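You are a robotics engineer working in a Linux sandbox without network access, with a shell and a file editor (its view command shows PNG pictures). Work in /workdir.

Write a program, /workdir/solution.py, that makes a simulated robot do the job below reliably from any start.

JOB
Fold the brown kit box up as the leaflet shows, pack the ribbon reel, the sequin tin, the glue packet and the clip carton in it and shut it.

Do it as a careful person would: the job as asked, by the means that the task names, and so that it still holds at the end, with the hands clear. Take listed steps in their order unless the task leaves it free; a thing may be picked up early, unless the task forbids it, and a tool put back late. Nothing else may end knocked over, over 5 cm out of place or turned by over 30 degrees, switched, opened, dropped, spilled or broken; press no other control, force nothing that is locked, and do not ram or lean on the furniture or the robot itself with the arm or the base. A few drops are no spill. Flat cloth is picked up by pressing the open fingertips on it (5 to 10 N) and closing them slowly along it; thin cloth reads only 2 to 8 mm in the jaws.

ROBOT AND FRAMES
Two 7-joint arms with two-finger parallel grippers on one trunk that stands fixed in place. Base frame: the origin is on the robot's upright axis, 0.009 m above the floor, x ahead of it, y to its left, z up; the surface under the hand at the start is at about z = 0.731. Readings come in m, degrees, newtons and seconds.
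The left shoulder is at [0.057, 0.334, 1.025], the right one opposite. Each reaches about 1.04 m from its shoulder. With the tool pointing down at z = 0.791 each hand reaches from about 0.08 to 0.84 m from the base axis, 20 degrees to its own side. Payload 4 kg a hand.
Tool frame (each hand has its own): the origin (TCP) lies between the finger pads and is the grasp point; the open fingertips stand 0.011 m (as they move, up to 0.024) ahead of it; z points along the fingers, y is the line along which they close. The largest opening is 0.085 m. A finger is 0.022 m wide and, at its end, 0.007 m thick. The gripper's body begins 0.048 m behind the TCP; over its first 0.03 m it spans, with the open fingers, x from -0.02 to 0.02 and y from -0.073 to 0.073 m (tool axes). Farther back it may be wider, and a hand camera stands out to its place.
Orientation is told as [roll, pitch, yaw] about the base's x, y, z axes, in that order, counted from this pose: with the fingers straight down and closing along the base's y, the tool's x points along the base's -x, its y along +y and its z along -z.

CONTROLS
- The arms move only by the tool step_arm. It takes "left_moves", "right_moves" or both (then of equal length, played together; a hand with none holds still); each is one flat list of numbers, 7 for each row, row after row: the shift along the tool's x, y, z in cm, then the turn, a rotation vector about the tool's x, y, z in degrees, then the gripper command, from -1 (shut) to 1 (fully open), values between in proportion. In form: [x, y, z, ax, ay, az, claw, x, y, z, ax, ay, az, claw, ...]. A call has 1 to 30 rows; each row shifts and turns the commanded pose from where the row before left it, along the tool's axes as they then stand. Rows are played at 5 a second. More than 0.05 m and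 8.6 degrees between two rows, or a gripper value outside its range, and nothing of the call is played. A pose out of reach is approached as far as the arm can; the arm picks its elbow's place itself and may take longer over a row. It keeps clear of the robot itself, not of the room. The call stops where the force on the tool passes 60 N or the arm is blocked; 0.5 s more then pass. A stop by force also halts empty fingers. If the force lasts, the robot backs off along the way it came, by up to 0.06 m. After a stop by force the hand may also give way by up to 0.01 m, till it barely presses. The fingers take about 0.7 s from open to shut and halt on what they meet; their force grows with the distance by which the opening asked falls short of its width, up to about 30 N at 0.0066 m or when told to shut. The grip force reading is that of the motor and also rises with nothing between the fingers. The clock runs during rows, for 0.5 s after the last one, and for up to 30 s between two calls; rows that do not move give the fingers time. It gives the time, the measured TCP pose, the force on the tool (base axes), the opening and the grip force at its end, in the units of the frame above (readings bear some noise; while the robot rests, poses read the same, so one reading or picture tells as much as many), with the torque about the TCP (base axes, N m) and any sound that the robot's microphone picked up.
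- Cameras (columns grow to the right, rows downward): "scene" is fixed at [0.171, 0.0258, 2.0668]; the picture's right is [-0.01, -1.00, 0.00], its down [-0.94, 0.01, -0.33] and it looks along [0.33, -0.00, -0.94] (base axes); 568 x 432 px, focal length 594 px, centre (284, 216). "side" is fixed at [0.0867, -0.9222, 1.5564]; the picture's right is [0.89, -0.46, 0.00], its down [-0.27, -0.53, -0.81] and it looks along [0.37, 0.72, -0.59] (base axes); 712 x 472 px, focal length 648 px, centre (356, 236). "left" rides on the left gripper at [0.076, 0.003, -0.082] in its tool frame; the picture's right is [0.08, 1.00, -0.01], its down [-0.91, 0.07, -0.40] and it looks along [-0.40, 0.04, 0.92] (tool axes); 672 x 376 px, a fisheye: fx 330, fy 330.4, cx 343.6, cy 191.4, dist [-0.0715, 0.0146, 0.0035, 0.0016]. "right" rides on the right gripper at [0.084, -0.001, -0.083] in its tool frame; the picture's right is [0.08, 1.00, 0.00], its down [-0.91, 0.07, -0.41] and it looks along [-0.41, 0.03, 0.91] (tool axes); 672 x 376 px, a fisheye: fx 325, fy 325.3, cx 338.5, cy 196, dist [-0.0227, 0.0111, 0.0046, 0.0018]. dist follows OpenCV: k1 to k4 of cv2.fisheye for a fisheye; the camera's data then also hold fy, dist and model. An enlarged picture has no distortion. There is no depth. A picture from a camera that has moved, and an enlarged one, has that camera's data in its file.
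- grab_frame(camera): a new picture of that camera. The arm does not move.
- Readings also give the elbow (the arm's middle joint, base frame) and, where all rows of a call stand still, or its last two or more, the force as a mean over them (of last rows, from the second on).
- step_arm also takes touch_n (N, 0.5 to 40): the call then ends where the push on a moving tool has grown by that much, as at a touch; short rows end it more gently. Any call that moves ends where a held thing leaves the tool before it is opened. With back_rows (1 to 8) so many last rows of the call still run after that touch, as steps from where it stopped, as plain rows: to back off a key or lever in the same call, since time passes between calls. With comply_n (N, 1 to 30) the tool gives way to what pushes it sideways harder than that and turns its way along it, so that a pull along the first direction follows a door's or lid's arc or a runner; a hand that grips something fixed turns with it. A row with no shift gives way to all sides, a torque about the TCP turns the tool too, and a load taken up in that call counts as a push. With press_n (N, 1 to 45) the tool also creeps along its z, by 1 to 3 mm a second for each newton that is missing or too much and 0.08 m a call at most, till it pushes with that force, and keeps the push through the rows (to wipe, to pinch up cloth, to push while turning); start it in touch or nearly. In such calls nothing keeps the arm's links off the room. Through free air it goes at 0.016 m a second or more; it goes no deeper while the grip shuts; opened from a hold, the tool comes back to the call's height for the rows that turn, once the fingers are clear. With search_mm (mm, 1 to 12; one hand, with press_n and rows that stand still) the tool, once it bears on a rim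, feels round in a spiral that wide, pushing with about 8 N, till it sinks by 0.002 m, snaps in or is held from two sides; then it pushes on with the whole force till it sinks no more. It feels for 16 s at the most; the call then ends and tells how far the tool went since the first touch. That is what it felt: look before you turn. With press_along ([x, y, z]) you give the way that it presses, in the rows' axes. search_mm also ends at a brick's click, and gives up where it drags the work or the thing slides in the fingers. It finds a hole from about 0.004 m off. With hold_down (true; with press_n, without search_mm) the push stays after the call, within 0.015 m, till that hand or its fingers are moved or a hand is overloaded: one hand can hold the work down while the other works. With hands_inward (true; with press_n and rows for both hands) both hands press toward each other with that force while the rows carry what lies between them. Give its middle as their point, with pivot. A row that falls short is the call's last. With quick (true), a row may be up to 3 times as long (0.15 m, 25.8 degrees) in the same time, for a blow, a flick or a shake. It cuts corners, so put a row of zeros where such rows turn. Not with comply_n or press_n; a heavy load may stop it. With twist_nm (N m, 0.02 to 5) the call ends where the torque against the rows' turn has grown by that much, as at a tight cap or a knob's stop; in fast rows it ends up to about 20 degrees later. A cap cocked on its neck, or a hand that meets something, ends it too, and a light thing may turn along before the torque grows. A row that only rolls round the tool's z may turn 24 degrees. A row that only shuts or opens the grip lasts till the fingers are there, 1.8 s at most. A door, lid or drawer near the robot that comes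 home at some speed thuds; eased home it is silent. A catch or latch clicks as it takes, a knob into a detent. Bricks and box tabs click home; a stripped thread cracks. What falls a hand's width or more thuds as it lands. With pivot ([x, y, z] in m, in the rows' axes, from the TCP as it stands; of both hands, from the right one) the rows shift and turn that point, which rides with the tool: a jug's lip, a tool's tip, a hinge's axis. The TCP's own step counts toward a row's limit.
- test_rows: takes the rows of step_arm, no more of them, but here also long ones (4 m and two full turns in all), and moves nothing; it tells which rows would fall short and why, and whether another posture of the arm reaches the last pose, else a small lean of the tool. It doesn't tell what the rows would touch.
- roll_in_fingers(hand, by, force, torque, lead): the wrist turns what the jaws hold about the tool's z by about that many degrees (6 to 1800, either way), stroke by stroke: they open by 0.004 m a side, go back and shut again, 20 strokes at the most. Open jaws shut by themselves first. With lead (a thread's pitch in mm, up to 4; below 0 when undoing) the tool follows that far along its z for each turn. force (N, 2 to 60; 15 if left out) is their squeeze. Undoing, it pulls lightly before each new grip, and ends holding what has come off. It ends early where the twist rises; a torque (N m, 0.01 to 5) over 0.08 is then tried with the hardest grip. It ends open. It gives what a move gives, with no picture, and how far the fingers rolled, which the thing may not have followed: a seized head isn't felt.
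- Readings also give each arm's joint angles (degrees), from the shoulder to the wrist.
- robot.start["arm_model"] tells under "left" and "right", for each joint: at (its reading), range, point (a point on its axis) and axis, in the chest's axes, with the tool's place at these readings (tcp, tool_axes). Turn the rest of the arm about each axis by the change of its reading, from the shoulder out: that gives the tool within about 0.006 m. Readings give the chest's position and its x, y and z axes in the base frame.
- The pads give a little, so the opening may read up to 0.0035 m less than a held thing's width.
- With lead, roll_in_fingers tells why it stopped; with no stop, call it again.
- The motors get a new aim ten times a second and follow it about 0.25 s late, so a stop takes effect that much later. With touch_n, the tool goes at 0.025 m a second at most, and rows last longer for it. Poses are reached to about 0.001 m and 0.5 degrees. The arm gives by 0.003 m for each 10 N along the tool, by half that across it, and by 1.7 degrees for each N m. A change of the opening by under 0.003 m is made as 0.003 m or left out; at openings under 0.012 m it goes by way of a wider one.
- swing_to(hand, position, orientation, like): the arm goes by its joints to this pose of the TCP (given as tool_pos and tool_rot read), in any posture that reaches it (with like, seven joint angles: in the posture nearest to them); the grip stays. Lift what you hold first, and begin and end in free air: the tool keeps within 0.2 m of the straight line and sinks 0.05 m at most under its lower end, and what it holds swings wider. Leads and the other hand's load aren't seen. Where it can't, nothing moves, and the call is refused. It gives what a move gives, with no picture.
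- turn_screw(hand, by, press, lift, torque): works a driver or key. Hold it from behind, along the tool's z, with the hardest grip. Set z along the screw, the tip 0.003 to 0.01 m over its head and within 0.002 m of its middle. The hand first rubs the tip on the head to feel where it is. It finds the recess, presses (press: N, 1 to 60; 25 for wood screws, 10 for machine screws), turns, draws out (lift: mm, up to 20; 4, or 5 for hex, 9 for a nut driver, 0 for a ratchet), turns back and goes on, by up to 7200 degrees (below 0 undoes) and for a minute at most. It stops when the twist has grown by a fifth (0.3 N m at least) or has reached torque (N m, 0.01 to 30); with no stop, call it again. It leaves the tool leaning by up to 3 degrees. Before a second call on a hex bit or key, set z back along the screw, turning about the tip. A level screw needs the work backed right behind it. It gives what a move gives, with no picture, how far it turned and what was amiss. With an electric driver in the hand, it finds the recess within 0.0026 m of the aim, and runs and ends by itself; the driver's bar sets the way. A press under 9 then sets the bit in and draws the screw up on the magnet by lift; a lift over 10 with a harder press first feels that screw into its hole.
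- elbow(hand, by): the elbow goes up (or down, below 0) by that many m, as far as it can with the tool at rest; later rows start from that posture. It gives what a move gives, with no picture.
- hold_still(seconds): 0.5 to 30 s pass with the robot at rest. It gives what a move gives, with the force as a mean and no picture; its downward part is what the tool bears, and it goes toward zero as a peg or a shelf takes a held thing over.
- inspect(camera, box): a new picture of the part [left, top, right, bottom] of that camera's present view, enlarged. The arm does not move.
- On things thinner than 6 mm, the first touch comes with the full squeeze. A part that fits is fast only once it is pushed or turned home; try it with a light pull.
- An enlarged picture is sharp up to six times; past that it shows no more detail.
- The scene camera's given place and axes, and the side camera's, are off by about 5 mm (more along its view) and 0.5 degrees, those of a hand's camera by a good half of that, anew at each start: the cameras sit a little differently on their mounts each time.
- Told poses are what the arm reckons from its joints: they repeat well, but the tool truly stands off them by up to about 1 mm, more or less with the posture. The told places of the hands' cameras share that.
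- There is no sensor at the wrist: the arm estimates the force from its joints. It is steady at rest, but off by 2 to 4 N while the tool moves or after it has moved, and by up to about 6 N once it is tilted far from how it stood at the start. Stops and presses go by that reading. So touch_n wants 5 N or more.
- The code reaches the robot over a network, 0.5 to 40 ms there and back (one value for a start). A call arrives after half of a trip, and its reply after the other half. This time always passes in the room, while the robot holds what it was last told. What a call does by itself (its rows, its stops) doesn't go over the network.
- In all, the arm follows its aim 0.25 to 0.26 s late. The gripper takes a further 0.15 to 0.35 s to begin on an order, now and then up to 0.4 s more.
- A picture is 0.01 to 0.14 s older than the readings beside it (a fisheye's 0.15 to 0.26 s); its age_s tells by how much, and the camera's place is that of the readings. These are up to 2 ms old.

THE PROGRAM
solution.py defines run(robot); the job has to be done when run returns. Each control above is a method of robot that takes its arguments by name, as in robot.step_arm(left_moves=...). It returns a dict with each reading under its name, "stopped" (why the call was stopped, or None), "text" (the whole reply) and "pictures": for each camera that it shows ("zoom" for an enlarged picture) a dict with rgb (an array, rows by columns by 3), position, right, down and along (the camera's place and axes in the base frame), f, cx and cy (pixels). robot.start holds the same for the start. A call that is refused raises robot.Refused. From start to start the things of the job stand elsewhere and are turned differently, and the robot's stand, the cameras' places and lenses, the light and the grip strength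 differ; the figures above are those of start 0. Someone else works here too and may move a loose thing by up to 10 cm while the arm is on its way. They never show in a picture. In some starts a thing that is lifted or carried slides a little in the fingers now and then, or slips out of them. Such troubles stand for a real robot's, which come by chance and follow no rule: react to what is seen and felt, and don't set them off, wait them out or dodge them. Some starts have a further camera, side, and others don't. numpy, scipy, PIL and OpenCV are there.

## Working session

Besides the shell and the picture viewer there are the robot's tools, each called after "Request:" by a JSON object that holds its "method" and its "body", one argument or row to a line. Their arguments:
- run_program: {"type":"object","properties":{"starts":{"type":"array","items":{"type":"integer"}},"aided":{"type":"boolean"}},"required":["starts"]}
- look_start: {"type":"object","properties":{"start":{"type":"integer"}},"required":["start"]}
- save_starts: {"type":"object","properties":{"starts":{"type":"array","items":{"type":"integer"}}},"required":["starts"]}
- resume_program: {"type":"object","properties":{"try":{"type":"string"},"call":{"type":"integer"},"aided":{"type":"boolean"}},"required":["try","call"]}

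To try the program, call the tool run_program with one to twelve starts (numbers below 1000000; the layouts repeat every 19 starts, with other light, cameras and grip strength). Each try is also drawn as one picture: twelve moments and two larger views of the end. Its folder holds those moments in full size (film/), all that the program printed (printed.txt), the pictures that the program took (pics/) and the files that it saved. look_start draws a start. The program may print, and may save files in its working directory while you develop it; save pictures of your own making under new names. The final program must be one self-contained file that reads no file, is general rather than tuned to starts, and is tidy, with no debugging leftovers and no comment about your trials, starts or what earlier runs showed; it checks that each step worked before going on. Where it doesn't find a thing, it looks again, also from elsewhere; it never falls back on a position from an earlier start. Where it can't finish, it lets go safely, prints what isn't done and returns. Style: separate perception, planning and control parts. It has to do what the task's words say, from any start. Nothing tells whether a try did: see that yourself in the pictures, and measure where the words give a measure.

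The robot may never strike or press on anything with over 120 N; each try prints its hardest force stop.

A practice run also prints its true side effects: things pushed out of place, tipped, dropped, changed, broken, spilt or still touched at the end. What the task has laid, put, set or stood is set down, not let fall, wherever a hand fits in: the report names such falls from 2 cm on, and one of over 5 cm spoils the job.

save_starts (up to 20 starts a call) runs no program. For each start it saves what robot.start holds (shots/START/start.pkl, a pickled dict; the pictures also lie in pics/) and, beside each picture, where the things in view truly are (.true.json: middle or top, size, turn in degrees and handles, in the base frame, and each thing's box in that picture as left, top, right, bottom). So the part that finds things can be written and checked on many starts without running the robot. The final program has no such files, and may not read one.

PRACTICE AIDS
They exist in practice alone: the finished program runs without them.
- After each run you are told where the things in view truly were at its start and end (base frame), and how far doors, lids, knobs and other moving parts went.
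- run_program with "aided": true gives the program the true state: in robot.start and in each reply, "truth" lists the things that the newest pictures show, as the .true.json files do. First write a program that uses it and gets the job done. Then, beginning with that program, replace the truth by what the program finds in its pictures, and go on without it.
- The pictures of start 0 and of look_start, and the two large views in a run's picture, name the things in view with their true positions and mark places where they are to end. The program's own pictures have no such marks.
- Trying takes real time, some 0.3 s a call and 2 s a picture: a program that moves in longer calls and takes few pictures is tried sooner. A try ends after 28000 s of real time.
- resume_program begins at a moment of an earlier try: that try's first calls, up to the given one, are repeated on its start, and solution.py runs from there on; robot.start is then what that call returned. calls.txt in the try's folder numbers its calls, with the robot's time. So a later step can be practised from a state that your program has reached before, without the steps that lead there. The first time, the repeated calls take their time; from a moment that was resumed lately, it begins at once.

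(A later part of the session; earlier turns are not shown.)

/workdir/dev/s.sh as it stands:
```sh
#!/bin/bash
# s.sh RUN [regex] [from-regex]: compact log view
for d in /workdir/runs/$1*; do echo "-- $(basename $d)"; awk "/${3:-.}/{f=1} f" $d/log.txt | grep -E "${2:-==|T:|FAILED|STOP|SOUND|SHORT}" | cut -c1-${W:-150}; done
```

Request:
{"method": "run_program", "body": {
  "starts": [57,60,61,63,65,67,68,69],
  "aided": true
}}

```text
start 57: the program ran to its end; ended at 733 s after 400 calls; force stops 0; side effects: none; picture: runs/055_start57/film.png
truly, at the start (base frame, m): brown kit box middle [0.594, 0.102, 0.732], turned 177.0 degrees; ribbon reel middle [0.512, 0.345, 0.74], turned -66.0 degrees; brown kit box inside top [0.594, 0.1, 0.734], turned 177.0 degrees; sequin tin middle [0.617, 0.333, 0.74], turned -93.0 degrees; glue packet middle [0.485, -0.352, 0.74], turned -113.0 degrees; clip carton middle [0.649, -0.341, 0.739], turned -75.0 degrees; brown kit box right lid wing middle [0.489, -0.113, 0.732], turned to 0.0 degrees (shut 90.0, open 0.0); brown kit box lid middle [0.585, -0.114, 0.732], turned to 0.0 degrees (shut 90.0, open 0.0); brown kit box lid flap middle [0.58, -0.215, 0.732], turned to 0.0 degrees (shut 90.0, open 0.0); brown kit box right back ear middle [0.484, -0.003, 0.732], turned to 0.0 degrees (shut 90.0, open 0.0); brown kit box back wall middle [0.589, -0.009, 0.732], turned to -0.0 degrees (shut 90.0, open 0.0); brown kit box left lid wing middle [0.68, -0.121, 0.732], turned to 0.0 degrees (shut 90.0, open 0.0); brown kit box right front ear middle [0.494, 0.219, 0.732], turned to -0.0 degrees (shut 90.0, open 0.0); brown kit box front wall middle [0.599, 0.213, 0.732], turned to -0.0 degrees (shut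 90.0, open 0.0); brown kit box wall top middle [0.6, 0.24, 0.732], turned to -0.0 degrees (shut 90.0, open 0.0); brown kit box left back ear middle [0.695, -0.013, 0.732], turned to 0.0 degrees (shut 90.0, open 0.0)
truly, at the end (base frame, m): brown kit box inside top [0.544, 0.047, 0.734], turned -175.0 degrees; brown kit box wall top middle [0.537, 0.132, 0.78], turned to 91.8 degrees (shut 90.0, open 0.0); brown kit box front wall middle [0.537, 0.136, 0.756], turned to 89.4 degrees (shut 90.0, open 0.0); brown kit box inner wall middle [0.537, 0.129, 0.756], turned to 87.4 degrees (shut 90.0, open 0.0); brown kit box lid flap middle [0.538, 0.124, 0.754], turned to 84.9 degrees (shut 90.0, open 0.0); brown kit box left front ear middle [0.589, 0.136, 0.756], turned to 89.6 degrees (shut 90.0, open 0.0); brown kit box lid middle [0.544, 0.042, 0.777], turned to 94.8 degrees (shut 90.0, open 0.0); brown kit box right side middle [0.462, 0.043, 0.756], turned to 89.6 degrees (shut 90.0, open 0.0); brown kit box right lid wing middle [0.47, 0.039, 0.758], turned to 97.5 degrees (shut 90.0, open 0.0); brown kit box left lid wing middle [0.619, 0.05, 0.758], turned to 97.3 degrees (shut 90.0, open 0.0); brown kit box left side middle [0.625, 0.056, 0.756], turned to 89.6 degrees (shut 90.0, open 0.0); brown kit box back wall middle [0.551, -0.038, 0.756], turned to 87.6 degrees (shut 90.0, open 0.0); box leaflet middle [0.876, -0.021, 0.863], turned -98.0 degrees
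truly, parts that move: brown kit box right lid wing turns from 90 (shut) to 0 (open) degrees: 0 at the start, 0 to 164.8 on the way, 97.5 at the end; brown kit box lid turns from 90 (shut) to 0 (open) degrees: 0 at the start, 0 to 94.8 on the way, 94.8 at the end; brown kit box lid flap turns from 90 (shut) to 0 (open) degrees: 0 at the start, 0 to 108.8 on the way, 84.9 at the end; brown kit box right back ear turns from 90 (shut) to 0 (open) degrees: 0 at the start, -10.3 to 153.3 on the way, 89.4 at the end; brown kit box back wall turns from 90 (shut) to 0 (open) degrees: -0 at the start, -0.1 to 90.5 on the way, 87.6 at the end; brown kit box left lid wing turns from 90 (shut) to 0 (open) degrees: 0 at the start, 0 to 164.6 on the way, 97.3 at the end; brown kit box right front ear turns from 90 (shut) to 0 (open) degrees: -0 at the start, -10.3 to 152.9 on the way, 89.6 at the end; brown kit box front wall turns from 90 (shut) to 0 (open) degrees: -0 at the start, -0.1 to 93.3 on the way, 89.4 at the end
The box is folded, packed and shut.

start 60: the program ran to its end; ended at 689 s after 400 calls; force stops 0; side effects: none; picture: runs/055_start60/film.png
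truly, at the start (base frame, m): brown kit box middle [0.509, 0.063, 0.738], turned -179.0 degrees; ribbon reel middle [0.453, 0.348, 0.746], turned -100.0 degrees; brown kit box inside top [0.509, 0.062, 0.739], turned -179.0 degrees; sequin tin middle [0.614, 0.291, 0.746], turned -102.0 degrees; glue packet middle [0.398, -0.414, 0.747], turned -72.0 degrees; clip carton middle [0.515, -0.374, 0.745], turned -87.0 degrees; brown kit box lid flap middle [0.516, -0.254, 0.738], turned to 0.0 degrees (shut 90.0, open 0.0); brown kit box lid middle [0.514, -0.153, 0.738], turned to 0.0 degrees (shut 90.0, open 0.0); brown kit box right lid wing middle [0.418, -0.158, 0.738], turned to 0.0 degrees (shut 90.0, open 0.0); brown kit box wall top middle [0.505, 0.202, 0.738], turned to -0.0 degrees (shut 90.0, open 0.0); brown kit box front wall middle [0.506, 0.174, 0.738], turned to -0.0 degrees (shut 90.0, open 0.0); brown kit box inner wall middle [0.505, 0.228, 0.738], turned to 0.0 degrees (shut 90.0, open 0.0); brown kit box left lid wing middle [0.609, -0.154, 0.738], turned to 0.0 degrees (shut 90.0, open 0.0); brown kit box left front ear middle [0.612, 0.178, 0.738], turned to -0.0 degrees (shut 90.0, open 0.0); brown kit box right front ear middle [0.401, 0.173, 0.738], turned to -0.0 degrees (shut 90.0, open 0.0); brown kit box back wall middle [0.511, -0.047, 0.738], turned to -0.0 degrees (shut 90.0, open 0.0)
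truly, at the end (base frame, m): brown kit box middle [0.488, 0.066, 0.738], turned 177.0 degrees; ribbon reel middle [0.457, 0.088, 0.749], turned -70.0 degrees; brown kit box inside top [0.488, 0.064, 0.739], turned 177.0 degrees; sequin tin middle [0.522, 0.084, 0.749], turned 18.0 degrees; glue packet middle [0.456, 0.027, 0.75], turned -93.0 degrees; clip carton middle [0.517, 0.017, 0.748], turned -93.0 degrees; brown kit box lid flap middle [0.474, -0.177, 0.893], turned to 63.0 degrees (shut 90.0, open 0.0); brown kit box right lid wing middle [0.404, -0.106, 0.838], turned to 98.3 degrees (shut 90.0, open 0.0); brown kit box lid middle [0.477, -0.119, 0.821], turned to -0.1 degrees (shut 90.0, open 0.0); brown kit box left lid wing middle [0.552, -0.114, 0.838], turned to 97.8 degrees (shut 90.0, open 0.0); brown kit box right side middle [0.406, 0.07, 0.762], turned to 89.4 degrees (shut 90.0, open 0.0); brown kit box wall top middle [0.493, 0.149, 0.786], turned to 91.1 degrees (shut 90.0, open 0.0); brown kit box right back ear middle [0.428, -0.016, 0.762], turned to 85.5 degrees (shut 90.0, open 0.0); brown kit box right front ear middle [0.44, 0.152, 0.762], turned to 89.6 degrees (shut 90.0, open 0.0); brown kit box inner wall middle [0.492, 0.145, 0.762], turned to 88.0 degrees (shut 90.0, open 0.0); brown kit box front wall middle [0.493, 0.152, 0.762], turned to 89.4 degrees (shut 90.0, open 0.0)
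truly, parts that move: brown kit box lid flap turns from 90 (shut) to 0 (open) degrees: 0 at the start, 0 to 108.4 on the way, 63 at the end; brown kit box lid turns from 90 (shut) to 0 (open) degrees: 0 at the start, -0.1 to 11.3 on the way, -0.1 at the end; brown kit box right lid wing turns from 90 (shut) to 0 (open) degrees: 0 at the start, 0 to 165.8 on the way, 98.3 at the end; brown kit box wall top turns from 90 (shut) to 0 (open) degrees: -0 at the start, -0 to 92.1 on the way, 91.1 at the end; brown kit box front wall turns from 90 (shut) to 0 (open) degrees: -0 at the start, -0.1 to 92 on the way, 89.4 at the end; brown kit box inner wall turns from 90 (shut) to 0 (open) degrees: 0 at the start, 0 to 119.8 on the way, 88 at the end; brown kit box left lid wing turns from 90 (shut) to 0 (open) degrees: 0 at the start, 0 to 165.2 on the way, 97.8 at the end; brown kit box left front ear turns from 90 (shut) to 0 (open) degrees: -0 at the start, -9.3 to 154.9 on the way, 89.6 at the end
Could not pack the things: not seen in the box: sequin tin.
Could not pack the things: not seen in the box: sequin tin.
Could not pack the things: not seen in the box: sequin tin.
Not done: pack the things, shut the lid.

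start 61: the program ran to its end; ended at 701 s after 397 calls; force stops 0; side effects: none; picture: runs/055_start61/film.png
truly, at the start (base frame, m): brown kit box middle [0.48, 0.219, 0.731], turned -170.0 degrees; ribbon reel middle [0.449, 0.468, 0.739], turned -83.0 degrees; brown kit box inside top [0.48, 0.218, 0.733], turned -170.0 degrees; sequin tin middle [0.593, 0.451, 0.74], turned -76.0 degrees; glue packet middle [0.513, -0.182, 0.739], turned -54.0 degrees; clip carton middle [0.595, -0.218, 0.739], turned -74.0 degrees; brown kit box inner wall middle [0.451, 0.382, 0.731], turned to 0.0 degrees (shut 90.0, open 0.0); brown kit box wall top middle [0.456, 0.355, 0.731], turned to -0.0 degrees (shut 90.0, open 0.0); brown kit box front wall middle [0.461, 0.328, 0.731], turned to -0.0 degrees (shut 90.0, open 0.0); brown kit box left front ear middle [0.564, 0.348, 0.731], turned to -0.0 degrees (shut 90.0, open 0.0); brown kit box right lid wing middle [0.423, -0.013, 0.731], turned to 0.0 degrees (shut 90.0, open 0.0); brown kit box right back ear middle [0.395, 0.093, 0.731], turned to 0.0 degrees (shut 90.0, open 0.0); brown kit box right front ear middle [0.356, 0.312, 0.731], turned to -0.0 degrees (shut 90.0, open 0.0); brown kit box left side middle [0.584, 0.237, 0.731], turned to 0.0 degrees (shut 90.0, open 0.0); brown kit box lid middle [0.517, 0.006, 0.731], turned to 0.0 degrees (shut 90.0, open 0.0); brown kit box back wall middle [0.499, 0.11, 0.731], turned to -0.0 degrees (shut 90.0, open 0.0)
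truly, at the end (base frame, m): brown kit box middle [0.445, 0.202, 0.731], turned -165.0 degrees; brown kit box inside top [0.446, 0.2, 0.733], turned -165.0 degrees; brown kit box wall top middle [0.424, 0.283, 0.78], turned to 90.3 degrees (shut 90.0, open 0.0); brown kit box front wall middle [0.423, 0.286, 0.756], turned to 89.4 degrees (shut 90.0, open 0.0); brown kit box inner wall middle [0.425, 0.279, 0.756], turned to 88.8 degrees (shut 90.0, open 0.0); brown kit box left front ear middle [0.474, 0.296, 0.756], turned to 89.6 degrees (shut 90.0, open 0.0); brown kit box lid middle [0.447, 0.196, 0.776], turned to 93.8 degrees (shut 90.0, open 0.0); brown kit box right lid wing middle [0.375, 0.179, 0.758], turned to 98.6 degrees (shut 90.0, open 0.0); brown kit box left lid wing middle [0.518, 0.218, 0.758], turned to 97.6 degrees (shut 90.0, open 0.0); brown kit box left side middle [0.524, 0.223, 0.756], turned to 89.5 degrees (shut 90.0, open 0.0); brown kit box right side middle [0.366, 0.181, 0.756], turned to 89.5 degrees (shut 90.0, open 0.0); brown kit box back wall middle [0.468, 0.118, 0.756], turned to 88.6 degrees (shut 90.0, open 0.0); box leaflet middle [0.798, 0.209, 0.863], turned -91.0 degrees
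truly, parts that move: brown kit box inner wall turns from 90 (shut) to 0 (open) degrees: 0 at the start, 0 to 121.6 on the way, 88.8 at the end; brown kit box wall top turns from 90 (shut) to 0 (open) degrees: -0 at the start, -0.1 to 91.5 on the way, 90.3 at the end; brown kit box front wall turns from 90 (shut) to 0 (open) degrees: -0 at the start, -0.1 to 92.7 on the way, 89.4 at the end; brown kit box left front ear turns from 90 (shut) to 0 (open) degrees: -0 at the start, -10.5 to 155.2 on the way, 89.6 at the end; brown kit box right lid wing turns from 90 (shut) to 0 (open) degrees: 0 at the start, 0 to 166.5 on the way, 98.6 at the end; brown kit box right back ear turns from 90 (shut) to 0 (open) degrees: 0 at the start, -11.7 to 150.6 on the way, 89.5 at the end; brown kit box right front ear turns from 90 (shut) to 0 (open) degrees: -0 at the start, -11.7 to 155.1 on the way, 89.6 at the end; brown kit box left side turns from 90 (shut) to 0 (open) degrees: 0 at the start, 0 to 139.5 on the way, 89.5 at the end
The box is folded, packed and shut.

start 63: the program ran to its end; ended at 743 s after 444 calls; force stops 0; side effects: none; picture: runs/055_start63/film.png
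truly, at the start (base frame, m): brown kit box middle [0.571, 0.144, 0.742], turned 169.0 degrees; ribbon reel middle [0.495, 0.44, 0.749], turned -92.0 degrees; brown kit box inside top [0.571, 0.142, 0.743], turned 169.0 degrees; sequin tin middle [0.611, 0.382, 0.75], turned -69.0 degrees; glue packet middle [0.43, -0.262, 0.75], turned -115.0 degrees; clip carton middle [0.603, -0.318, 0.749], turned -106.0 degrees; brown kit box lid flap middle [0.51, -0.167, 0.742], turned to 0.0 degrees (shut 90.0, open 0.0); brown kit box inner wall middle [0.603, 0.306, 0.742], turned to 0.0 degrees (shut 90.0, open 0.0); brown kit box wall top middle [0.597, 0.28, 0.742], turned to -0.0 degrees (shut 90.0, open 0.0); brown kit box right front ear middle [0.489, 0.275, 0.742], turned to -0.0 degrees (shut 90.0, open 0.0); brown kit box front wall middle [0.592, 0.253, 0.742], turned to -0.0 degrees (shut 90.0, open 0.0); brown kit box lid middle [0.53, -0.068, 0.742], turned to 0.0 degrees (shut 90.0, open 0.0); brown kit box left lid wing middle [0.623, -0.09, 0.742], turned to 0.0 degrees (shut 90.0, open 0.0); brown kit box right lid wing middle [0.435, -0.053, 0.742], turned to 0.0 degrees (shut 90.0, open 0.0); brown kit box right side middle [0.467, 0.164, 0.742], turned to 0.0 degrees (shut 90.0, open 0.0); brown kit box left front ear middle [0.696, 0.234, 0.742], turned to -0.0 degrees (shut 90.0, open 0.0)
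truly, at the end (base frame, m): brown kit box middle [0.509, 0.121, 0.742], turned 176.0 degrees; ribbon reel middle [0.48, 0.144, 0.752], turned -63.0 degrees; brown kit box inside top [0.509, 0.119, 0.743], turned 176.0 degrees; sequin tin middle [0.611, 0.382, 0.75], turned -69.0 degrees; glue packet middle [0.43, -0.262, 0.75], turned -115.0 degrees; clip carton middle [0.603, -0.318, 0.749], turned -106.0 degrees; brown kit box lid flap middle [0.495, -0.122, 0.897], turned to 62.3 degrees (shut 90.0, open 0.0); brown kit box right lid wing middle [0.425, -0.05, 0.842], turned to 99.5 degrees (shut 90.0, open 0.0); brown kit box lid middle [0.498, -0.064, 0.826], turned to -0.0 degrees (shut 90.0, open 0.0); brown kit box right side middle [0.428, 0.126, 0.766], turned to 89.4 degrees (shut 90.0, open 0.0); brown kit box left lid wing middle [0.573, -0.059, 0.842], turned to 96.3 degrees (shut 90.0, open 0.0); brown kit box wall top middle [0.515, 0.204, 0.79], turned to 90.9 degrees (shut 90.0, open 0.0); brown kit box right front ear middle [0.462, 0.207, 0.766], turned to 89.6 degrees (shut 90.0, open 0.0); brown kit box inner wall middle [0.514, 0.2, 0.766], turned to 88.2 degrees (shut 90.0, open 0.0); brown kit box front wall middle [0.515, 0.208, 0.766], turned to 89.4 degrees (shut 90.0, open 0.0); brown kit box right back ear middle [0.449, 0.039, 0.766], turned to 85.4 degrees (shut 90.0, open 0.0)
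truly, parts that move: brown kit box lid flap turns from 90 (shut) to 0 (open) degrees: 0 at the start, 0 to 107.3 on the way, 62.3 at the end; brown kit box inner wall turns from 90 (shut) to 0 (open) degrees: 0 at the start, 0 to 118 on the way, 88.2 at the end; brown kit box wall top turns from 90 (shut) to 0 (open) degrees: -0 at the start, -0.1 to 92.1 on the way, 90.9 at the end; brown kit box right front ear turns from 90 (shut) to 0 (open) degrees: -0 at the start, -12.6 to 154.4 on the way, 89.6 at the end; brown kit box front wall turns from 90 (shut) to 0 (open) degrees: -0 at the start, -0.1 to 91.7 on the way, 89.4 at the end; brown kit box lid turns from 90 (shut) to 0 (open) degrees: 0 at the start, -0.1 to 10.7 on the way, -0 at the end; brown kit box left lid wing turns from 90 (shut) to 0 (open) degrees: 0 at the start, 0 to 162.6 on the way, 96.3 at the end; brown kit box right lid wing turns from 90 (shut) to 0 (open) degrees: 0 at the start, 0 to 167.8 on the way, 99.5 at the end
Could not fold the wings and the flap: the box would not slide into reach.
Could not fold the wings and the flap: the box would not slide into reach.
Could not pack the things: the ribbon reel could not be put in the box.
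Could not pack the things: the ribbon reel could not be put in the box.
Could not pack the things: the ribbon reel could not be put in the box.
Not done: pack the things, shut the lid.

start 65: the program ran to its end; ended at 704 s after 413 calls; force stops 0; side effects: none; picture: runs/055_start65/film.png
truly, at the start (base frame, m): brown kit box middle [0.495, 0.039, 0.74], turned 172.0 degrees; ribbon reel middle [0.504, 0.297, 0.748], turned -71.0 degrees; brown kit box inside top [0.494, 0.037, 0.742], turned 172.0 degrees; sequin tin middle [0.57, 0.335, 0.749], turned -51.0 degrees; glue packet middle [0.51, -0.346, 0.749], turned -110.0 degrees; clip carton middle [0.681, -0.387, 0.748], turned -143.0 degrees; brown kit box inner wall middle [0.517, 0.202, 0.74], turned to 0.0 degrees (shut 90.0, open 0.0); brown kit box wall top middle [0.513, 0.175, 0.74], turned to -0.0 degrees (shut 90.0, open 0.0); brown kit box front wall middle [0.509, 0.148, 0.74], turned to -0.0 degrees (shut 90.0, open 0.0); brown kit box lid flap middle [0.453, -0.276, 0.74], turned to 0.0 degrees (shut 90.0, open 0.0); brown kit box lid middle [0.466, -0.176, 0.74], turned to -0.0 degrees (shut 90.0, open 0.0); brown kit box right front ear middle [0.405, 0.164, 0.74], turned to -0.0 degrees (shut 90.0, open 0.0); brown kit box left lid wing middle [0.56, -0.192, 0.74], turned to 0.0 degrees (shut 90.0, open 0.0); brown kit box left front ear middle [0.614, 0.136, 0.74], turned to -0.0 degrees (shut 90.0, open 0.0); brown kit box right lid wing middle [0.371, -0.166, 0.74], turned to 0.0 degrees (shut 90.0, open 0.0); brown kit box right side middle [0.39, 0.053, 0.74], turned to -0.0 degrees (shut 90.0, open 0.0)
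truly, at the end (base frame, m): brown kit box middle [0.553, 0.065, 0.74], turned 178.0 degrees; ribbon reel middle [0.52, 0.087, 0.751], turned -56.0 degrees; brown kit box inside top [0.553, 0.063, 0.742], turned 178.0 degrees; sequin tin middle [0.585, 0.084, 0.752], turned 68.0 degrees; glue packet middle [0.522, 0.024, 0.752], turned -92.0 degrees; clip carton middle [0.583, 0.016, 0.751], turned -91.0 degrees; brown kit box lid flap middle [0.544, -0.178, 0.896], turned to 62.8 degrees (shut 90.0, open 0.0); brown kit box right lid wing middle [0.472, -0.108, 0.84], turned to 97.4 degrees (shut 90.0, open 0.0); brown kit box lid middle [0.546, -0.12, 0.824], turned to -0.1 degrees (shut 90.0, open 0.0); brown kit box left lid wing middle [0.621, -0.113, 0.84], turned to 98.1 degrees (shut 90.0, open 0.0); brown kit box right side middle [0.471, 0.068, 0.765], turned to 89.6 degrees (shut 90.0, open 0.0); brown kit box wall top middle [0.555, 0.149, 0.788], turned to 92.1 degrees (shut 90.0, open 0.0); brown kit box right back ear middle [0.495, -0.018, 0.765], turned to 85.7 degrees (shut 90.0, open 0.0); brown kit box right front ear middle [0.503, 0.15, 0.765], turned to 89.6 degrees (shut 90.0, open 0.0); brown kit box inner wall middle [0.555, 0.145, 0.764], turned to 87.1 degrees (shut 90.0, open 0.0); brown kit box front wall middle [0.556, 0.152, 0.765], turned to 89.4 degrees (shut 90.0, open 0.0)
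truly, parts that move: brown kit box inner wall turns from 90 (shut) to 0 (open) degrees: 0 at the start, 0 to 118.1 on the way, 87.1 at the end; brown kit box wall top turns from 90 (shut) to 0 (open) degrees: -0 at the start, -0 to 93 on the way, 92.1 at the end; brown kit box front wall turns from 90 (shut) to 0 (open) degrees: -0 at the start, -0.1 to 91.3 on the way, 89.4 at the end; brown kit box lid flap turns from 90 (shut) to 0 (open) degrees: 0 at the start, 0 to 108.1 on the way, 62.8 at the end; brown kit box lid turns from 90 (shut) to 0 (open) degrees: -0 at the start, -0.1 to 10.4 on the way, -0.1 at the end; brown kit box right front ear turns from 90 (shut) to 0 (open) degrees: -0 at the start, -12.2 to 154 on the way, 89.6 at the end; brown kit box left lid wing turns from 90 (shut) to 0 (open) degrees: 0 at the start, 0 to 165.7 on the way, 98.1 at the end; brown kit box left front ear turns from 90 (shut) to 0 (open) degrees: -0 at the start, -9.1 to 155.2 on the way, 89.6 at the end
Could not pack the things: not seen in the box: sequin tin.
Could not pack the things: not seen in the box: sequin tin.
Could not pack the things: not seen in the box: sequin tin.
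Not done: pack the things, shut the lid.

start 67: the program ran to its end; ended at 859 s after 533 calls; force stops 0; side effects: none; picture: runs/055_start67/film.png
truly, at the start (base frame, m): brown kit box middle [0.458, 0.04, 0.735], turned -169.0 degrees; ribbon reel middle [0.376, 0.302, 0.742], turned -94.0 degrees; brown kit box inside top [0.459, 0.039, 0.737], turned -169.0 degrees; sequin tin middle [0.474, 0.297, 0.744], turned -74.0 degrees; glue packet middle [0.438, -0.36, 0.744], turned -56.0 degrees; clip carton middle [0.518, -0.384, 0.742], turned -125.0 degrees; brown kit box lid middle [0.498, -0.172, 0.735], turned to 0.0 degrees (shut 90.0, open 0.0); brown kit box lid flap middle [0.517, -0.271, 0.735], turned to 0.0 degrees (shut 90.0, open 0.0); brown kit box right lid wing middle [0.405, -0.193, 0.735], turned to 0.0 degrees (shut 90.0, open 0.0); brown kit box left lid wing middle [0.593, -0.158, 0.735], turned to 0.0 degrees (shut 90.0, open 0.0); brown kit box back wall middle [0.479, -0.068, 0.735], turned to -0.0 degrees (shut 90.0, open 0.0); brown kit box right back ear middle [0.375, -0.087, 0.735], turned to 0.0 degrees (shut 90.0, open 0.0); brown kit box left back ear middle [0.582, -0.048, 0.735], turned to 0.0 degrees (shut 90.0, open 0.0); brown kit box inner wall middle [0.428, 0.203, 0.735], turned to 0.0 degrees (shut 90.0, open 0.0); brown kit box wall top middle [0.433, 0.176, 0.735], turned to -0.0 degrees (shut 90.0, open 0.0); brown kit box left front ear middle [0.541, 0.17, 0.735], turned to -0.0 degrees (shut 90.0, open 0.0)
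truly, at the end (base frame, m): brown kit box middle [0.426, 0.04, 0.735], turned -167.0 degrees; ribbon reel middle [0.389, 0.053, 0.745], turned -65.0 degrees; brown kit box inside top [0.426, 0.038, 0.737], turned -167.0 degrees; sequin tin middle [0.453, 0.067, 0.747], turned 71.0 degrees; glue packet middle [0.406, -0.007, 0.747], turned -77.0 degrees; clip carton middle [0.468, 0.002, 0.745], turned -77.0 degrees; brown kit box lid flap middle [0.481, -0.198, 0.89], turned to 62.8 degrees (shut 90.0, open 0.0); brown kit box right lid wing middle [0.393, -0.149, 0.835], turned to 98.3 degrees (shut 90.0, open 0.0); brown kit box lid middle [0.468, -0.141, 0.819], turned to -0.1 degrees (shut 90.0, open 0.0); brown kit box left lid wing middle [0.538, -0.115, 0.835], turned to 97.7 degrees (shut 90.0, open 0.0); brown kit box right side middle [0.346, 0.021, 0.759], turned to 89.4 degrees (shut 90.0, open 0.0); brown kit box wall top middle [0.407, 0.121, 0.783], turned to 90.0 degrees (shut 90.0, open 0.0); brown kit box right back ear middle [0.392, -0.056, 0.759], turned to 85.4 degrees (shut 90.0, open 0.0); brown kit box right front ear middle [0.356, 0.109, 0.76], turned to 89.6 degrees (shut 90.0, open 0.0); brown kit box inner wall middle [0.408, 0.117, 0.76], turned to 89.2 degrees (shut 90.0, open 0.0); brown kit box front wall middle [0.406, 0.124, 0.759], turned to 89.4 degrees (shut 90.0, open 0.0)
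truly, parts that move: brown kit box lid turns from 90 (shut) to 0 (open) degrees: 0 at the start, -0.1 to 12 on the way, -0.1 at the end; brown kit box lid flap turns from 90 (shut) to 0 (open) degrees: 0 at the start, 0 to 108.1 on the way, 62.8 at the end; brown kit box right lid wing turns from 90 (shut) to 0 (open) degrees: 0 at the start, 0 to 165.9 on the way, 98.3 at the end; brown kit box left lid wing turns from 90 (shut) to 0 (open) degrees: 0 at the start, 0 to 164.9 on the way, 97.7 at the end; brown kit box back wall turns from 90 (shut) to 0 (open) degrees: -0 at the start, -0.1 to 90.5 on the way, 40.1 at the end; brown kit box right back ear turns from 90 (shut) to 0 (open) degrees: 0 at the start, -6.8 to 152 on the way, 85.4 at the end; brown kit box left back ear turns from 90 (shut) to 0 (open) degrees: 0 at the start, -9.5 to 152.3 on the way, 85.4 at the end; brown kit box inner wall turns from 90 (shut) to 0 (open) degrees: 0 at the start, 0 to 112.6 on the way, 89.2 at the end
Could not pack the things: not seen in the box: sequin tin.
Could not pack the things: not seen in the box: sequin tin.
Could not pack the things: not seen in the box: sequin tin.
Not done: pack the things, shut the lid.

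start 68: the program ran to its end; ended at 727 s after 441 calls; force stops 0; side effects: none; picture: runs/055_start68/film.png
truly, at the start (base frame, m): brown kit box middle [0.513, 0.107, 0.736], turned -178.0 degrees; ribbon reel middle [0.486, 0.347, 0.744], turned -60.0 degrees; brown kit box inside top [0.513, 0.105, 0.738], turned -178.0 degrees; sequin tin middle [0.589, 0.344, 0.744], turned -87.0 degrees; glue packet middle [0.527, -0.273, 0.745], turned -79.0 degrees; clip carton middle [0.693, -0.331, 0.744], turned -130.0 degrees; brown kit box inner wall middle [0.506, 0.272, 0.736], turned to 0.0 degrees (shut 90.0, open 0.0); brown kit box wall top middle [0.507, 0.245, 0.736], turned to -0.0 degrees (shut 90.0, open 0.0); brown kit box lid flap middle [0.525, -0.21, 0.736], turned to 0.0 degrees (shut 90.0, open 0.0); brown kit box lid middle [0.521, -0.109, 0.736], turned to 0.0 degrees (shut 90.0, open 0.0); brown kit box front wall middle [0.509, 0.218, 0.736], turned to -0.0 degrees (shut 90.0, open 0.0); brown kit box right front ear middle [0.403, 0.215, 0.736], turned to -0.0 degrees (shut 90.0, open 0.0); brown kit box right lid wing middle [0.426, -0.116, 0.736], turned to 0.0 degrees (shut 90.0, open 0.0); brown kit box left lid wing middle [0.617, -0.108, 0.736], turned to 0.0 degrees (shut 90.0, open 0.0); brown kit box left front ear middle [0.614, 0.224, 0.736], turned to -0.0 degrees (shut 90.0, open 0.0); brown kit box back wall middle [0.517, -0.004, 0.736], turned to -0.0 degrees (shut 90.0, open 0.0)
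truly, at the end (base frame, m): brown kit box middle [0.509, 0.115, 0.736], turned -172.0 degrees; ribbon reel middle [0.475, 0.132, 0.747], turned -30.0 degrees; brown kit box inside top [0.51, 0.113, 0.738], turned -172.0 degrees; sequin tin middle [0.539, 0.141, 0.747], turned 32.0 degrees; glue packet middle [0.486, 0.069, 0.748], turned -81.0 degrees; clip carton middle [0.547, 0.072, 0.747], turned -81.0 degrees; brown kit box lid flap middle [0.545, -0.125, 0.892], turned to 63.0 degrees (shut 90.0, open 0.0); brown kit box right lid wing middle [0.461, -0.07, 0.836], turned to 98.4 degrees (shut 90.0, open 0.0); brown kit box lid middle [0.536, -0.068, 0.82], turned to -0.0 degrees (shut 90.0, open 0.0); brown kit box left lid wing middle [0.609, -0.048, 0.836], turned to 96.8 degrees (shut 90.0, open 0.0); brown kit box right side middle [0.428, 0.103, 0.76], turned to 89.5 degrees (shut 90.0, open 0.0); brown kit box wall top middle [0.497, 0.198, 0.784], turned to 91.2 degrees (shut 90.0, open 0.0); brown kit box right back ear middle [0.467, 0.023, 0.76], turned to 85.5 degrees (shut 90.0, open 0.0); brown kit box right front ear middle [0.445, 0.19, 0.76], turned to 89.6 degrees (shut 90.0, open 0.0); brown kit box inner wall middle [0.498, 0.194, 0.76], turned to 88.0 degrees (shut 90.0, open 0.0); brown kit box front wall middle [0.497, 0.201, 0.76], turned to 89.4 degrees (shut 90.0, open 0.0)
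truly, parts that move: brown kit box inner wall turns from 90 (shut) to 0 (open) degrees: 0 at the start, 0 to 117.9 on the way, 88 at the end; brown kit box wall top turns from 90 (shut) to 0 (open) degrees: -0 at the start, -0 to 92.1 on the way, 91.2 at the end; brown kit box lid flap turns from 90 (shut) to 0 (open) degrees: 0 at the start, 0 to 108.4 on the way, 63 at the end; brown kit box lid turns from 90 (shut) to 0 (open) degrees: 0 at the start, 0 to 11.6 on the way, -0 at the end; brown kit box front wall turns from 90 (shut) to 0 (open) degrees: -0 at the start, -0.1 to 92.4 on the way, 89.4 at the end; brown kit box right front ear turns from 90 (shut) to 0 (open) degrees: -0 at the start, -11.4 to 155.5 on the way, 89.6 at the end; brown kit box right lid wing turns from 90 (shut) to 0 (open) degrees: 0 at the start, 0 to 166 on the way, 98.4 at the end; brown kit box left lid wing turns from 90 (shut) to 0 (open) degrees: 0 at the start, 0 to 163.5 on the way, 96.8 at the end
Could not pack the things: not seen in the box: sequin tin.
Could not pack the things: not seen in the box: sequin tin.
Could not pack the things: not seen in the box: sequin tin.
Not done: pack the things, shut the lid.

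start 69: the program ran to its end; ended at 719 s after 409 calls; force stops 0; side effects: none; picture: runs/055_start69/film.png
truly, at the start (base frame, m): brown kit box middle [0.586, 0.027, 0.732], turned -179.0 degrees; ribbon reel middle [0.523, 0.307, 0.739], turned -99.0 degrees; brown kit box inside top [0.586, 0.025, 0.734], turned -179.0 degrees; sequin tin middle [0.608, 0.289, 0.74], turned -94.0 degrees; glue packet middle [0.522, -0.372, 0.741], turned -75.0 degrees; clip carton middle [0.608, -0.402, 0.74], turned -85.0 degrees; brown kit box right front ear middle [0.478, 0.137, 0.732], turned to -0.0 degrees (shut 90.0, open 0.0); brown kit box inner wall middle [0.583, 0.192, 0.732], turned to 0.0 degrees (shut 90.0, open 0.0); brown kit box wall top middle [0.583, 0.165, 0.732], turned to -0.0 degrees (shut 90.0, open 0.0); brown kit box front wall middle [0.584, 0.138, 0.732], turned to -0.0 degrees (shut 90.0, open 0.0); brown kit box right side middle [0.481, 0.025, 0.732], turned to 0.0 degrees (shut 90.0, open 0.0); brown kit box left front ear middle [0.689, 0.142, 0.732], turned to -0.0 degrees (shut 90.0, open 0.0); brown kit box right lid wing middle [0.496, -0.195, 0.732], turned to 0.0 degrees (shut 90.0, open 0.0); brown kit box lid flap middle [0.593, -0.29, 0.732], turned to 0.0 degrees (shut 90.0, open 0.0); brown kit box lid middle [0.591, -0.189, 0.732], turned to 0.0 degrees (shut 90.0, open 0.0); brown kit box left side middle [0.692, 0.029, 0.732], turned to 0.0 degrees (shut 90.0, open 0.0)
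truly, at the end (base frame, m): brown kit box inside top [0.544, 0.031, 0.734], turned -173.0 degrees; brown kit box wall top middle [0.534, 0.116, 0.78], turned to 90.5 degrees (shut 90.0, open 0.0); brown kit box front wall middle [0.533, 0.119, 0.756], turned to 89.4 degrees (shut 90.0, open 0.0); brown kit box inner wall middle [0.534, 0.112, 0.756], turned to 88.6 degrees (shut 90.0, open 0.0); brown kit box left front ear middle [0.586, 0.122, 0.756], turned to 89.6 degrees (shut 90.0, open 0.0); brown kit box lid middle [0.544, 0.026, 0.777], turned to 94.8 degrees (shut 90.0, open 0.0); brown kit box left side middle [0.624, 0.042, 0.756], turned to 89.6 degrees (shut 90.0, open 0.0); brown kit box left lid wing middle [0.618, 0.037, 0.758], turned to 97.2 degrees (shut 90.0, open 0.0); brown kit box right side middle [0.462, 0.023, 0.756], turned to 89.6 degrees (shut 90.0, open 0.0); brown kit box right lid wing middle [0.469, 0.019, 0.758], turned to 95.9 degrees (shut 90.0, open 0.0); brown kit box back wall middle [0.553, -0.054, 0.756], turned to 87.5 degrees (shut 90.0, open 0.0); box leaflet middle [0.849, -0.076, 0.863], turned -83.0 degrees; flag middle [0.837, 0.484, 0.749], its own corners [[0.807, 0.409, 0.735], [0.778, 0.506, 0.731], [0.784, 0.571, 0.731], [0.932, 0.45, 0.732]], 36% lying open
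truly, parts that move: brown kit box right front ear turns from 90 (shut) to 0 (open) degrees: -0 at the start, -7.3 to 153.5 on the way, 89.6 at the end; brown kit box inner wall turns from 90 (shut) to 0 (open) degrees: 0 at the start, 0 to 117.8 on the way, 88.6 at the end; brown kit box wall top turns from 90 (shut) to 0 (open) degrees: -0 at the start, -0.3 to 91.8 on the way, 90.5 at the end; brown kit box front wall turns from 90 (shut) to 0 (open) degrees: -0 at the start, -0 to 91.7 on the way, 89.4 at the end; brown kit box right side turns from 90 (shut) to 0 (open) degrees: 0 at the start, 0 to 138 on the way, 89.6 at the end; brown kit box left front ear turns from 90 (shut) to 0 (open) degrees: -0 at the start, -6.2 to 155.1 on the way, 89.6 at the end; brown kit box right lid wing turns from 90 (shut) to 0 (open) degrees: 0 at the start, 0 to 162.2 on the way, 95.9 at the end; brown kit box lid flap turns from 90 (shut) to 0 (open) degrees: 0 at the start, 0 to 109 on the way, 84.9 at the end
Could not fold the wings and the flap: it found no way there; nothing moved.
Could not fold the wings and the flap: it found no way there; nothing moved.
The box is folded, packed and shut.
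```

```bash
cd /workdir && for s in 60 67; do W=150 dev/s.sh 055_start$s 'sequin|==' '== 6' | head -32; done; W=150 dev/s.sh 055_start63 'reel|==|fit' '== 6' | head -24; cat dev/v.py | head -40
```

```text
-- 055_start60
== 6 pack the things call 234 t=406
  #237 scene sequin tin: 612.0,288.0,0.0,45.4,45.4 err -2.0,-3.0,0.0,1.4,1.4
  #264 left sequin tin: 614.4,290.7,-63.4,42.7,42.3 err 0.4,-0.3,0.0,-1.3,-1.7
  #267 left sequin tin: 616.4,289.7,0.0,46.7,42.7 err 2.4,-1.3,0.0,2.7,-1.3
  #281 left sequin tin: 519.8,85.3,-90.0,41.7,41.7 err -0.2,0.3,0.0,-2.3,-2.3
  #330 left sequin tin: none
FAILED Trouble('not seen in the box: sequin tin') 
== 6 pack the things call 333 t=548
  #335 scene sequin tin: 520.0,85.0,45.0,45.2,42.4 err 0.0,0.0,0.0,1.2,-1.6
  #340 left sequin tin: 519.0,85.0,-90.0,42.7,42.7 err -1.0,0.0,0.0,-1.3,-1.3
  #343 left sequin tin: 518.0,85.5,-33.7,44.0,43.7 err -2.0,0.5,0.0,-0.0,-0.3
  #357 left sequin tin: 521.4,84.6,0.0,42.7,40.7 err -0.6,-0.4,0.0,-1.3,-3.3
  #361 left sequin tin: none
FAILED Trouble('not seen in the box: sequin tin') 
== 6 pack the things call 364 t=588
  #366 scene sequin tin: 522.0,85.0,0.0,45.4,43.4 err 0.0,0.0,0.0,1.4,-0.6
  #371 left sequin tin: 521.0,85.0,45.0,43.1,43.1 err -1.0,0.0,0.0,-0.9,-0.9
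  #374 left sequin tin: 520.5,84.5,-90.0,43.7,43.7 err -1.5,-0.5,0.0,-0.3,-0.3
  #388 left sequin tin: 521.7,83.7,-45.0,43.1,41.0 err -0.3,-0.3,0.0,-0.9,-3.0
  #392 left sequin tin: none
FAILED Trouble('not seen in the box: sequin tin') 
== end t=628
-- 055_start67
== 6 pack the things call 258 t=446
  #261 scene sequin tin: 471.0,295.0,0.0,51.4,47.4 err -3.0,-2.0,0.0,0.4,-3.6
  #288 left sequin tin: 472.5,297.0,0.0,49.7,48.7 err -1.5,0.0,0.0,-1.3,-2.3
  #291 left sequin tin: 474.0,297.0,0.0,51.7,48.7 err 0.0,0.0,0.0,0.7,-2.3
  #297 scene sequin tin: 455.0,199.0,0.0,51.4,47.4 err -2.0,-1.0,0.0,0.4,-3.6
  #302 left sequin tin: 455.0,201.0,-90.0,48.7,48.7 err -2.0,1.0,0.0,-2.3,-2.3
  #305 left sequin tin: 454.6,199.7,-71.6,51.6,47.8 err -2.4,-0.3,0.0,0.6,-3.2
  #319 left sequin tin: 451.5,68.9,-90.0,49.7,48.7 err -0.5,-0.1,0.0,-1.3,-2.3
  #370 left sequin tin: none
FAILED Trouble('not seen in the box: sequin tin') 
== 6 pack the things call 373 t=607
  #375 scene sequin tin: 453.0,69.0,-90.0,51.4,51.4 err 1.0,0.0,0.0,0.4,0.4
  #380 left sequin tin: 450.8,68.3,-45.0,50.9,50.2 err -1.2,-0.7,0.0,-0.1,-0.8
  #383 left sequin tin: 449.3,70.3,-45.0,52.3,50.9 err -2.7,1.3,0.0,1.3,-0.1
  #388 left sequin tin: 451.1,70.5,-50.2,51.1,49.2 err -0.9,1.5,0.0,0.1,-1.8
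  #391 left sequin tin: 449.1,70.0,-90.0,51.7,50.7 err -2.9,1.0,0.0,0.7,-0.3
  #396 left sequin tin: 450.9,69.2,-45.0,50.9,50.2 err -1.1,0.2,0.0,-0.1,-0.8
  #399 left sequin tin: 449.4,69.7,-90.0,51.7,51.7 err -2.6,0.7,0.0,0.7,0.7
  #403 scene sequin tin: 452.0,68.0,-90.0,49.4,49.4 err 0.0,-1.0,0.0,-1.6,-1.6
  #408 left sequin tin: 450.9,68.6,-36.9,51.1,50.7 err -1.1,-0.4,0.0,0.1,-0.3
  #411 left sequin tin: 449.4,69.9,-18.4,51.9,51.0 err -2.6,0.9,0.0,0.9,-0.0
  #416 left sequin tin: 450.4,69.4,45.0,50.9,50.9 err -1.6,0.4,0.0,-0.1,-0.1
  #419 left sequin tin: 449.4,69.9,-45.0,52.3,50.9 err -2.6,0.9,0.0,1.3,-0.1
  #424 left sequin tin: 450.4,69.9,-90.0,50.7,50.7 err -1.6,0.9,0.0,-0.3,-0.3
  #427 left sequin tin: 449.4,69.9,-90.0,50.7,50.7 err -2.6,0.9,0.0,-0.3,-0.3
  #431 scene sequin tin: 453.0,69.0,-90.0,51.4,51.4 err 1.0,0.0,0.0,0.4,0.4
  #436 left sequin tin: 451.0,67.5,0.0,50.7,49.7 err -1.0,-1.5,0.0,-0.3,-1.3
  #439 left sequin tin: 449.6,70.2,-26.6,52.1,50.8 err -2.4,1.2,0.0,1.1,-0.2
  #444 left sequin tin: 450.4,70.0,-45.0,51.6,50.9 err -1.6,1.0,0.0,0.6,-0.1
  #447 left sequin tin: 449.4,70.0,-90.0,50.7,50.7 err -2.6,1.0,0.0,-0.3,-0.3
  #452 left sequin tin: 450.9,69.0,-90.0,52.7,51.7 err -1.1,-0.0,0.0,1.7,0.7
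-- 055_start63
== 6 pack the things call 308 t=490
  #311 fit 1.00 509.6,120.8,-3.7 
  #311 scene ribbon reel: 495.0,435.0,-90.0,55.4,51.4 err 0.0,-5.0,0.0,3.4,-0.6
  #316 left ribbon reel: none
  #318 fit 1.00 509.6,120.8,-3.7 
  #318 scene ribbon reel: 495.0,435.0,-90.0,55.4,51.4 err 0.0,-5.0,0.0,3.4,-0.6
  #323 left ribbon reel: none
  #325 fit 1.00 509.6,120.8,-3.7 
  #325 scene ribbon reel: 495.0,435.0,-90.0,55.4,51.4 err 0.0,-5.0,0.0,3.4,-0.6
  #330 left ribbon reel: none
  #332 fit 1.00 509.5,120.8,-3.7 
  #332 scene ribbon reel: 495.0,435.0,-90.0,55.4,51.4 err 0.0,-5.0,0.0,3.4,-0.6
  #337 left ribbon reel: none
  #339 fit 1.00 509.6,120.8,-3.7 
  #339 scene ribbon reel: 495.0,435.0,-90.0,55.4,51.4 err 0.0,-5.0,0.0,3.4,-0.6
  #344 left ribbon reel: none
FAILED Trouble('the ribbon reel could not be put in the box') 
== 6 pack the things call 347 t=547
  #349 fit 1.00 509.6,120.8,-3.7 
  #349 scene ribbon reel: 495.0,435.0,-90.0,55.4,51.4 err 0.0,-5.0,0.0,3.4,-0.6
  #354 left ribbon reel: none
  #356 fit 1.00 509.6,120.8,-3.7 
  #356 scene ribbon reel: 495.0,435.0,-90.0,55.4,51.4 err 0.0,-5.0,0.0,3.4,-0.6
import pickle,glob,sys,copy,time,os
exec(''.join(open('/workdir/src/'+f).read() for f in('a_base.py','b_box.py','c_sight.py','d_plan.py')))
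_h=open('/workdir/dev/h.py').read(); exec(_h[_h.index('def f1'):_h.index('def caller')])
from PIL import Image
np.set_printoptions(precision=1,suppress=True,linewidth=200)
def records(d):
    f=open(d+'/views.pkl','rb')
    while True:
        try: kind,n,st,vs,args,T=pickle.load(f)
        except Exception: return
        S=Sight(); vars(S).update(st); S.frame=Frame(*st['frame'])
        yield kind,n,S,[View(c,l,S.mounts[c],[Way(*h) for h in hs]) for c,l,hs in vs],args,T
def draw(S,v,reach=2):
    im=v.rgb.astype(np.uint8).copy(); n,p,N,px=v.silhouette(S.frame,S.angles); e=v.card_edges(S.frame,S.angles,S.card[v.camera],reach)[3]-np.sum(px*N,1)
    for q,x in zip(px,e): cv2.circle(im,tuple(np.round(q).astype(int).tolist()),1,(0,0,255) if np.isnan(x) else (0,255,0) if abs(x)<2 else (255,0,0),-1)
    return im,e,n,p
def show(ims,cols=2):
    h=max(i.shape[0] for i in ims); w=max(i.shape[1] for i in ims); W=np.zeros((h*-(-len(ims)//cols),w*min(cols,len(ims)),3),np.uint8)
    for k,i in enumerate(ims): W[k//cols*h:k//cols*h+i.shape[0],k%cols*w:k%cols*w+i.shape[1]]=i
    Image.fromarray(W).save('/workdir/pics/a.png')
```

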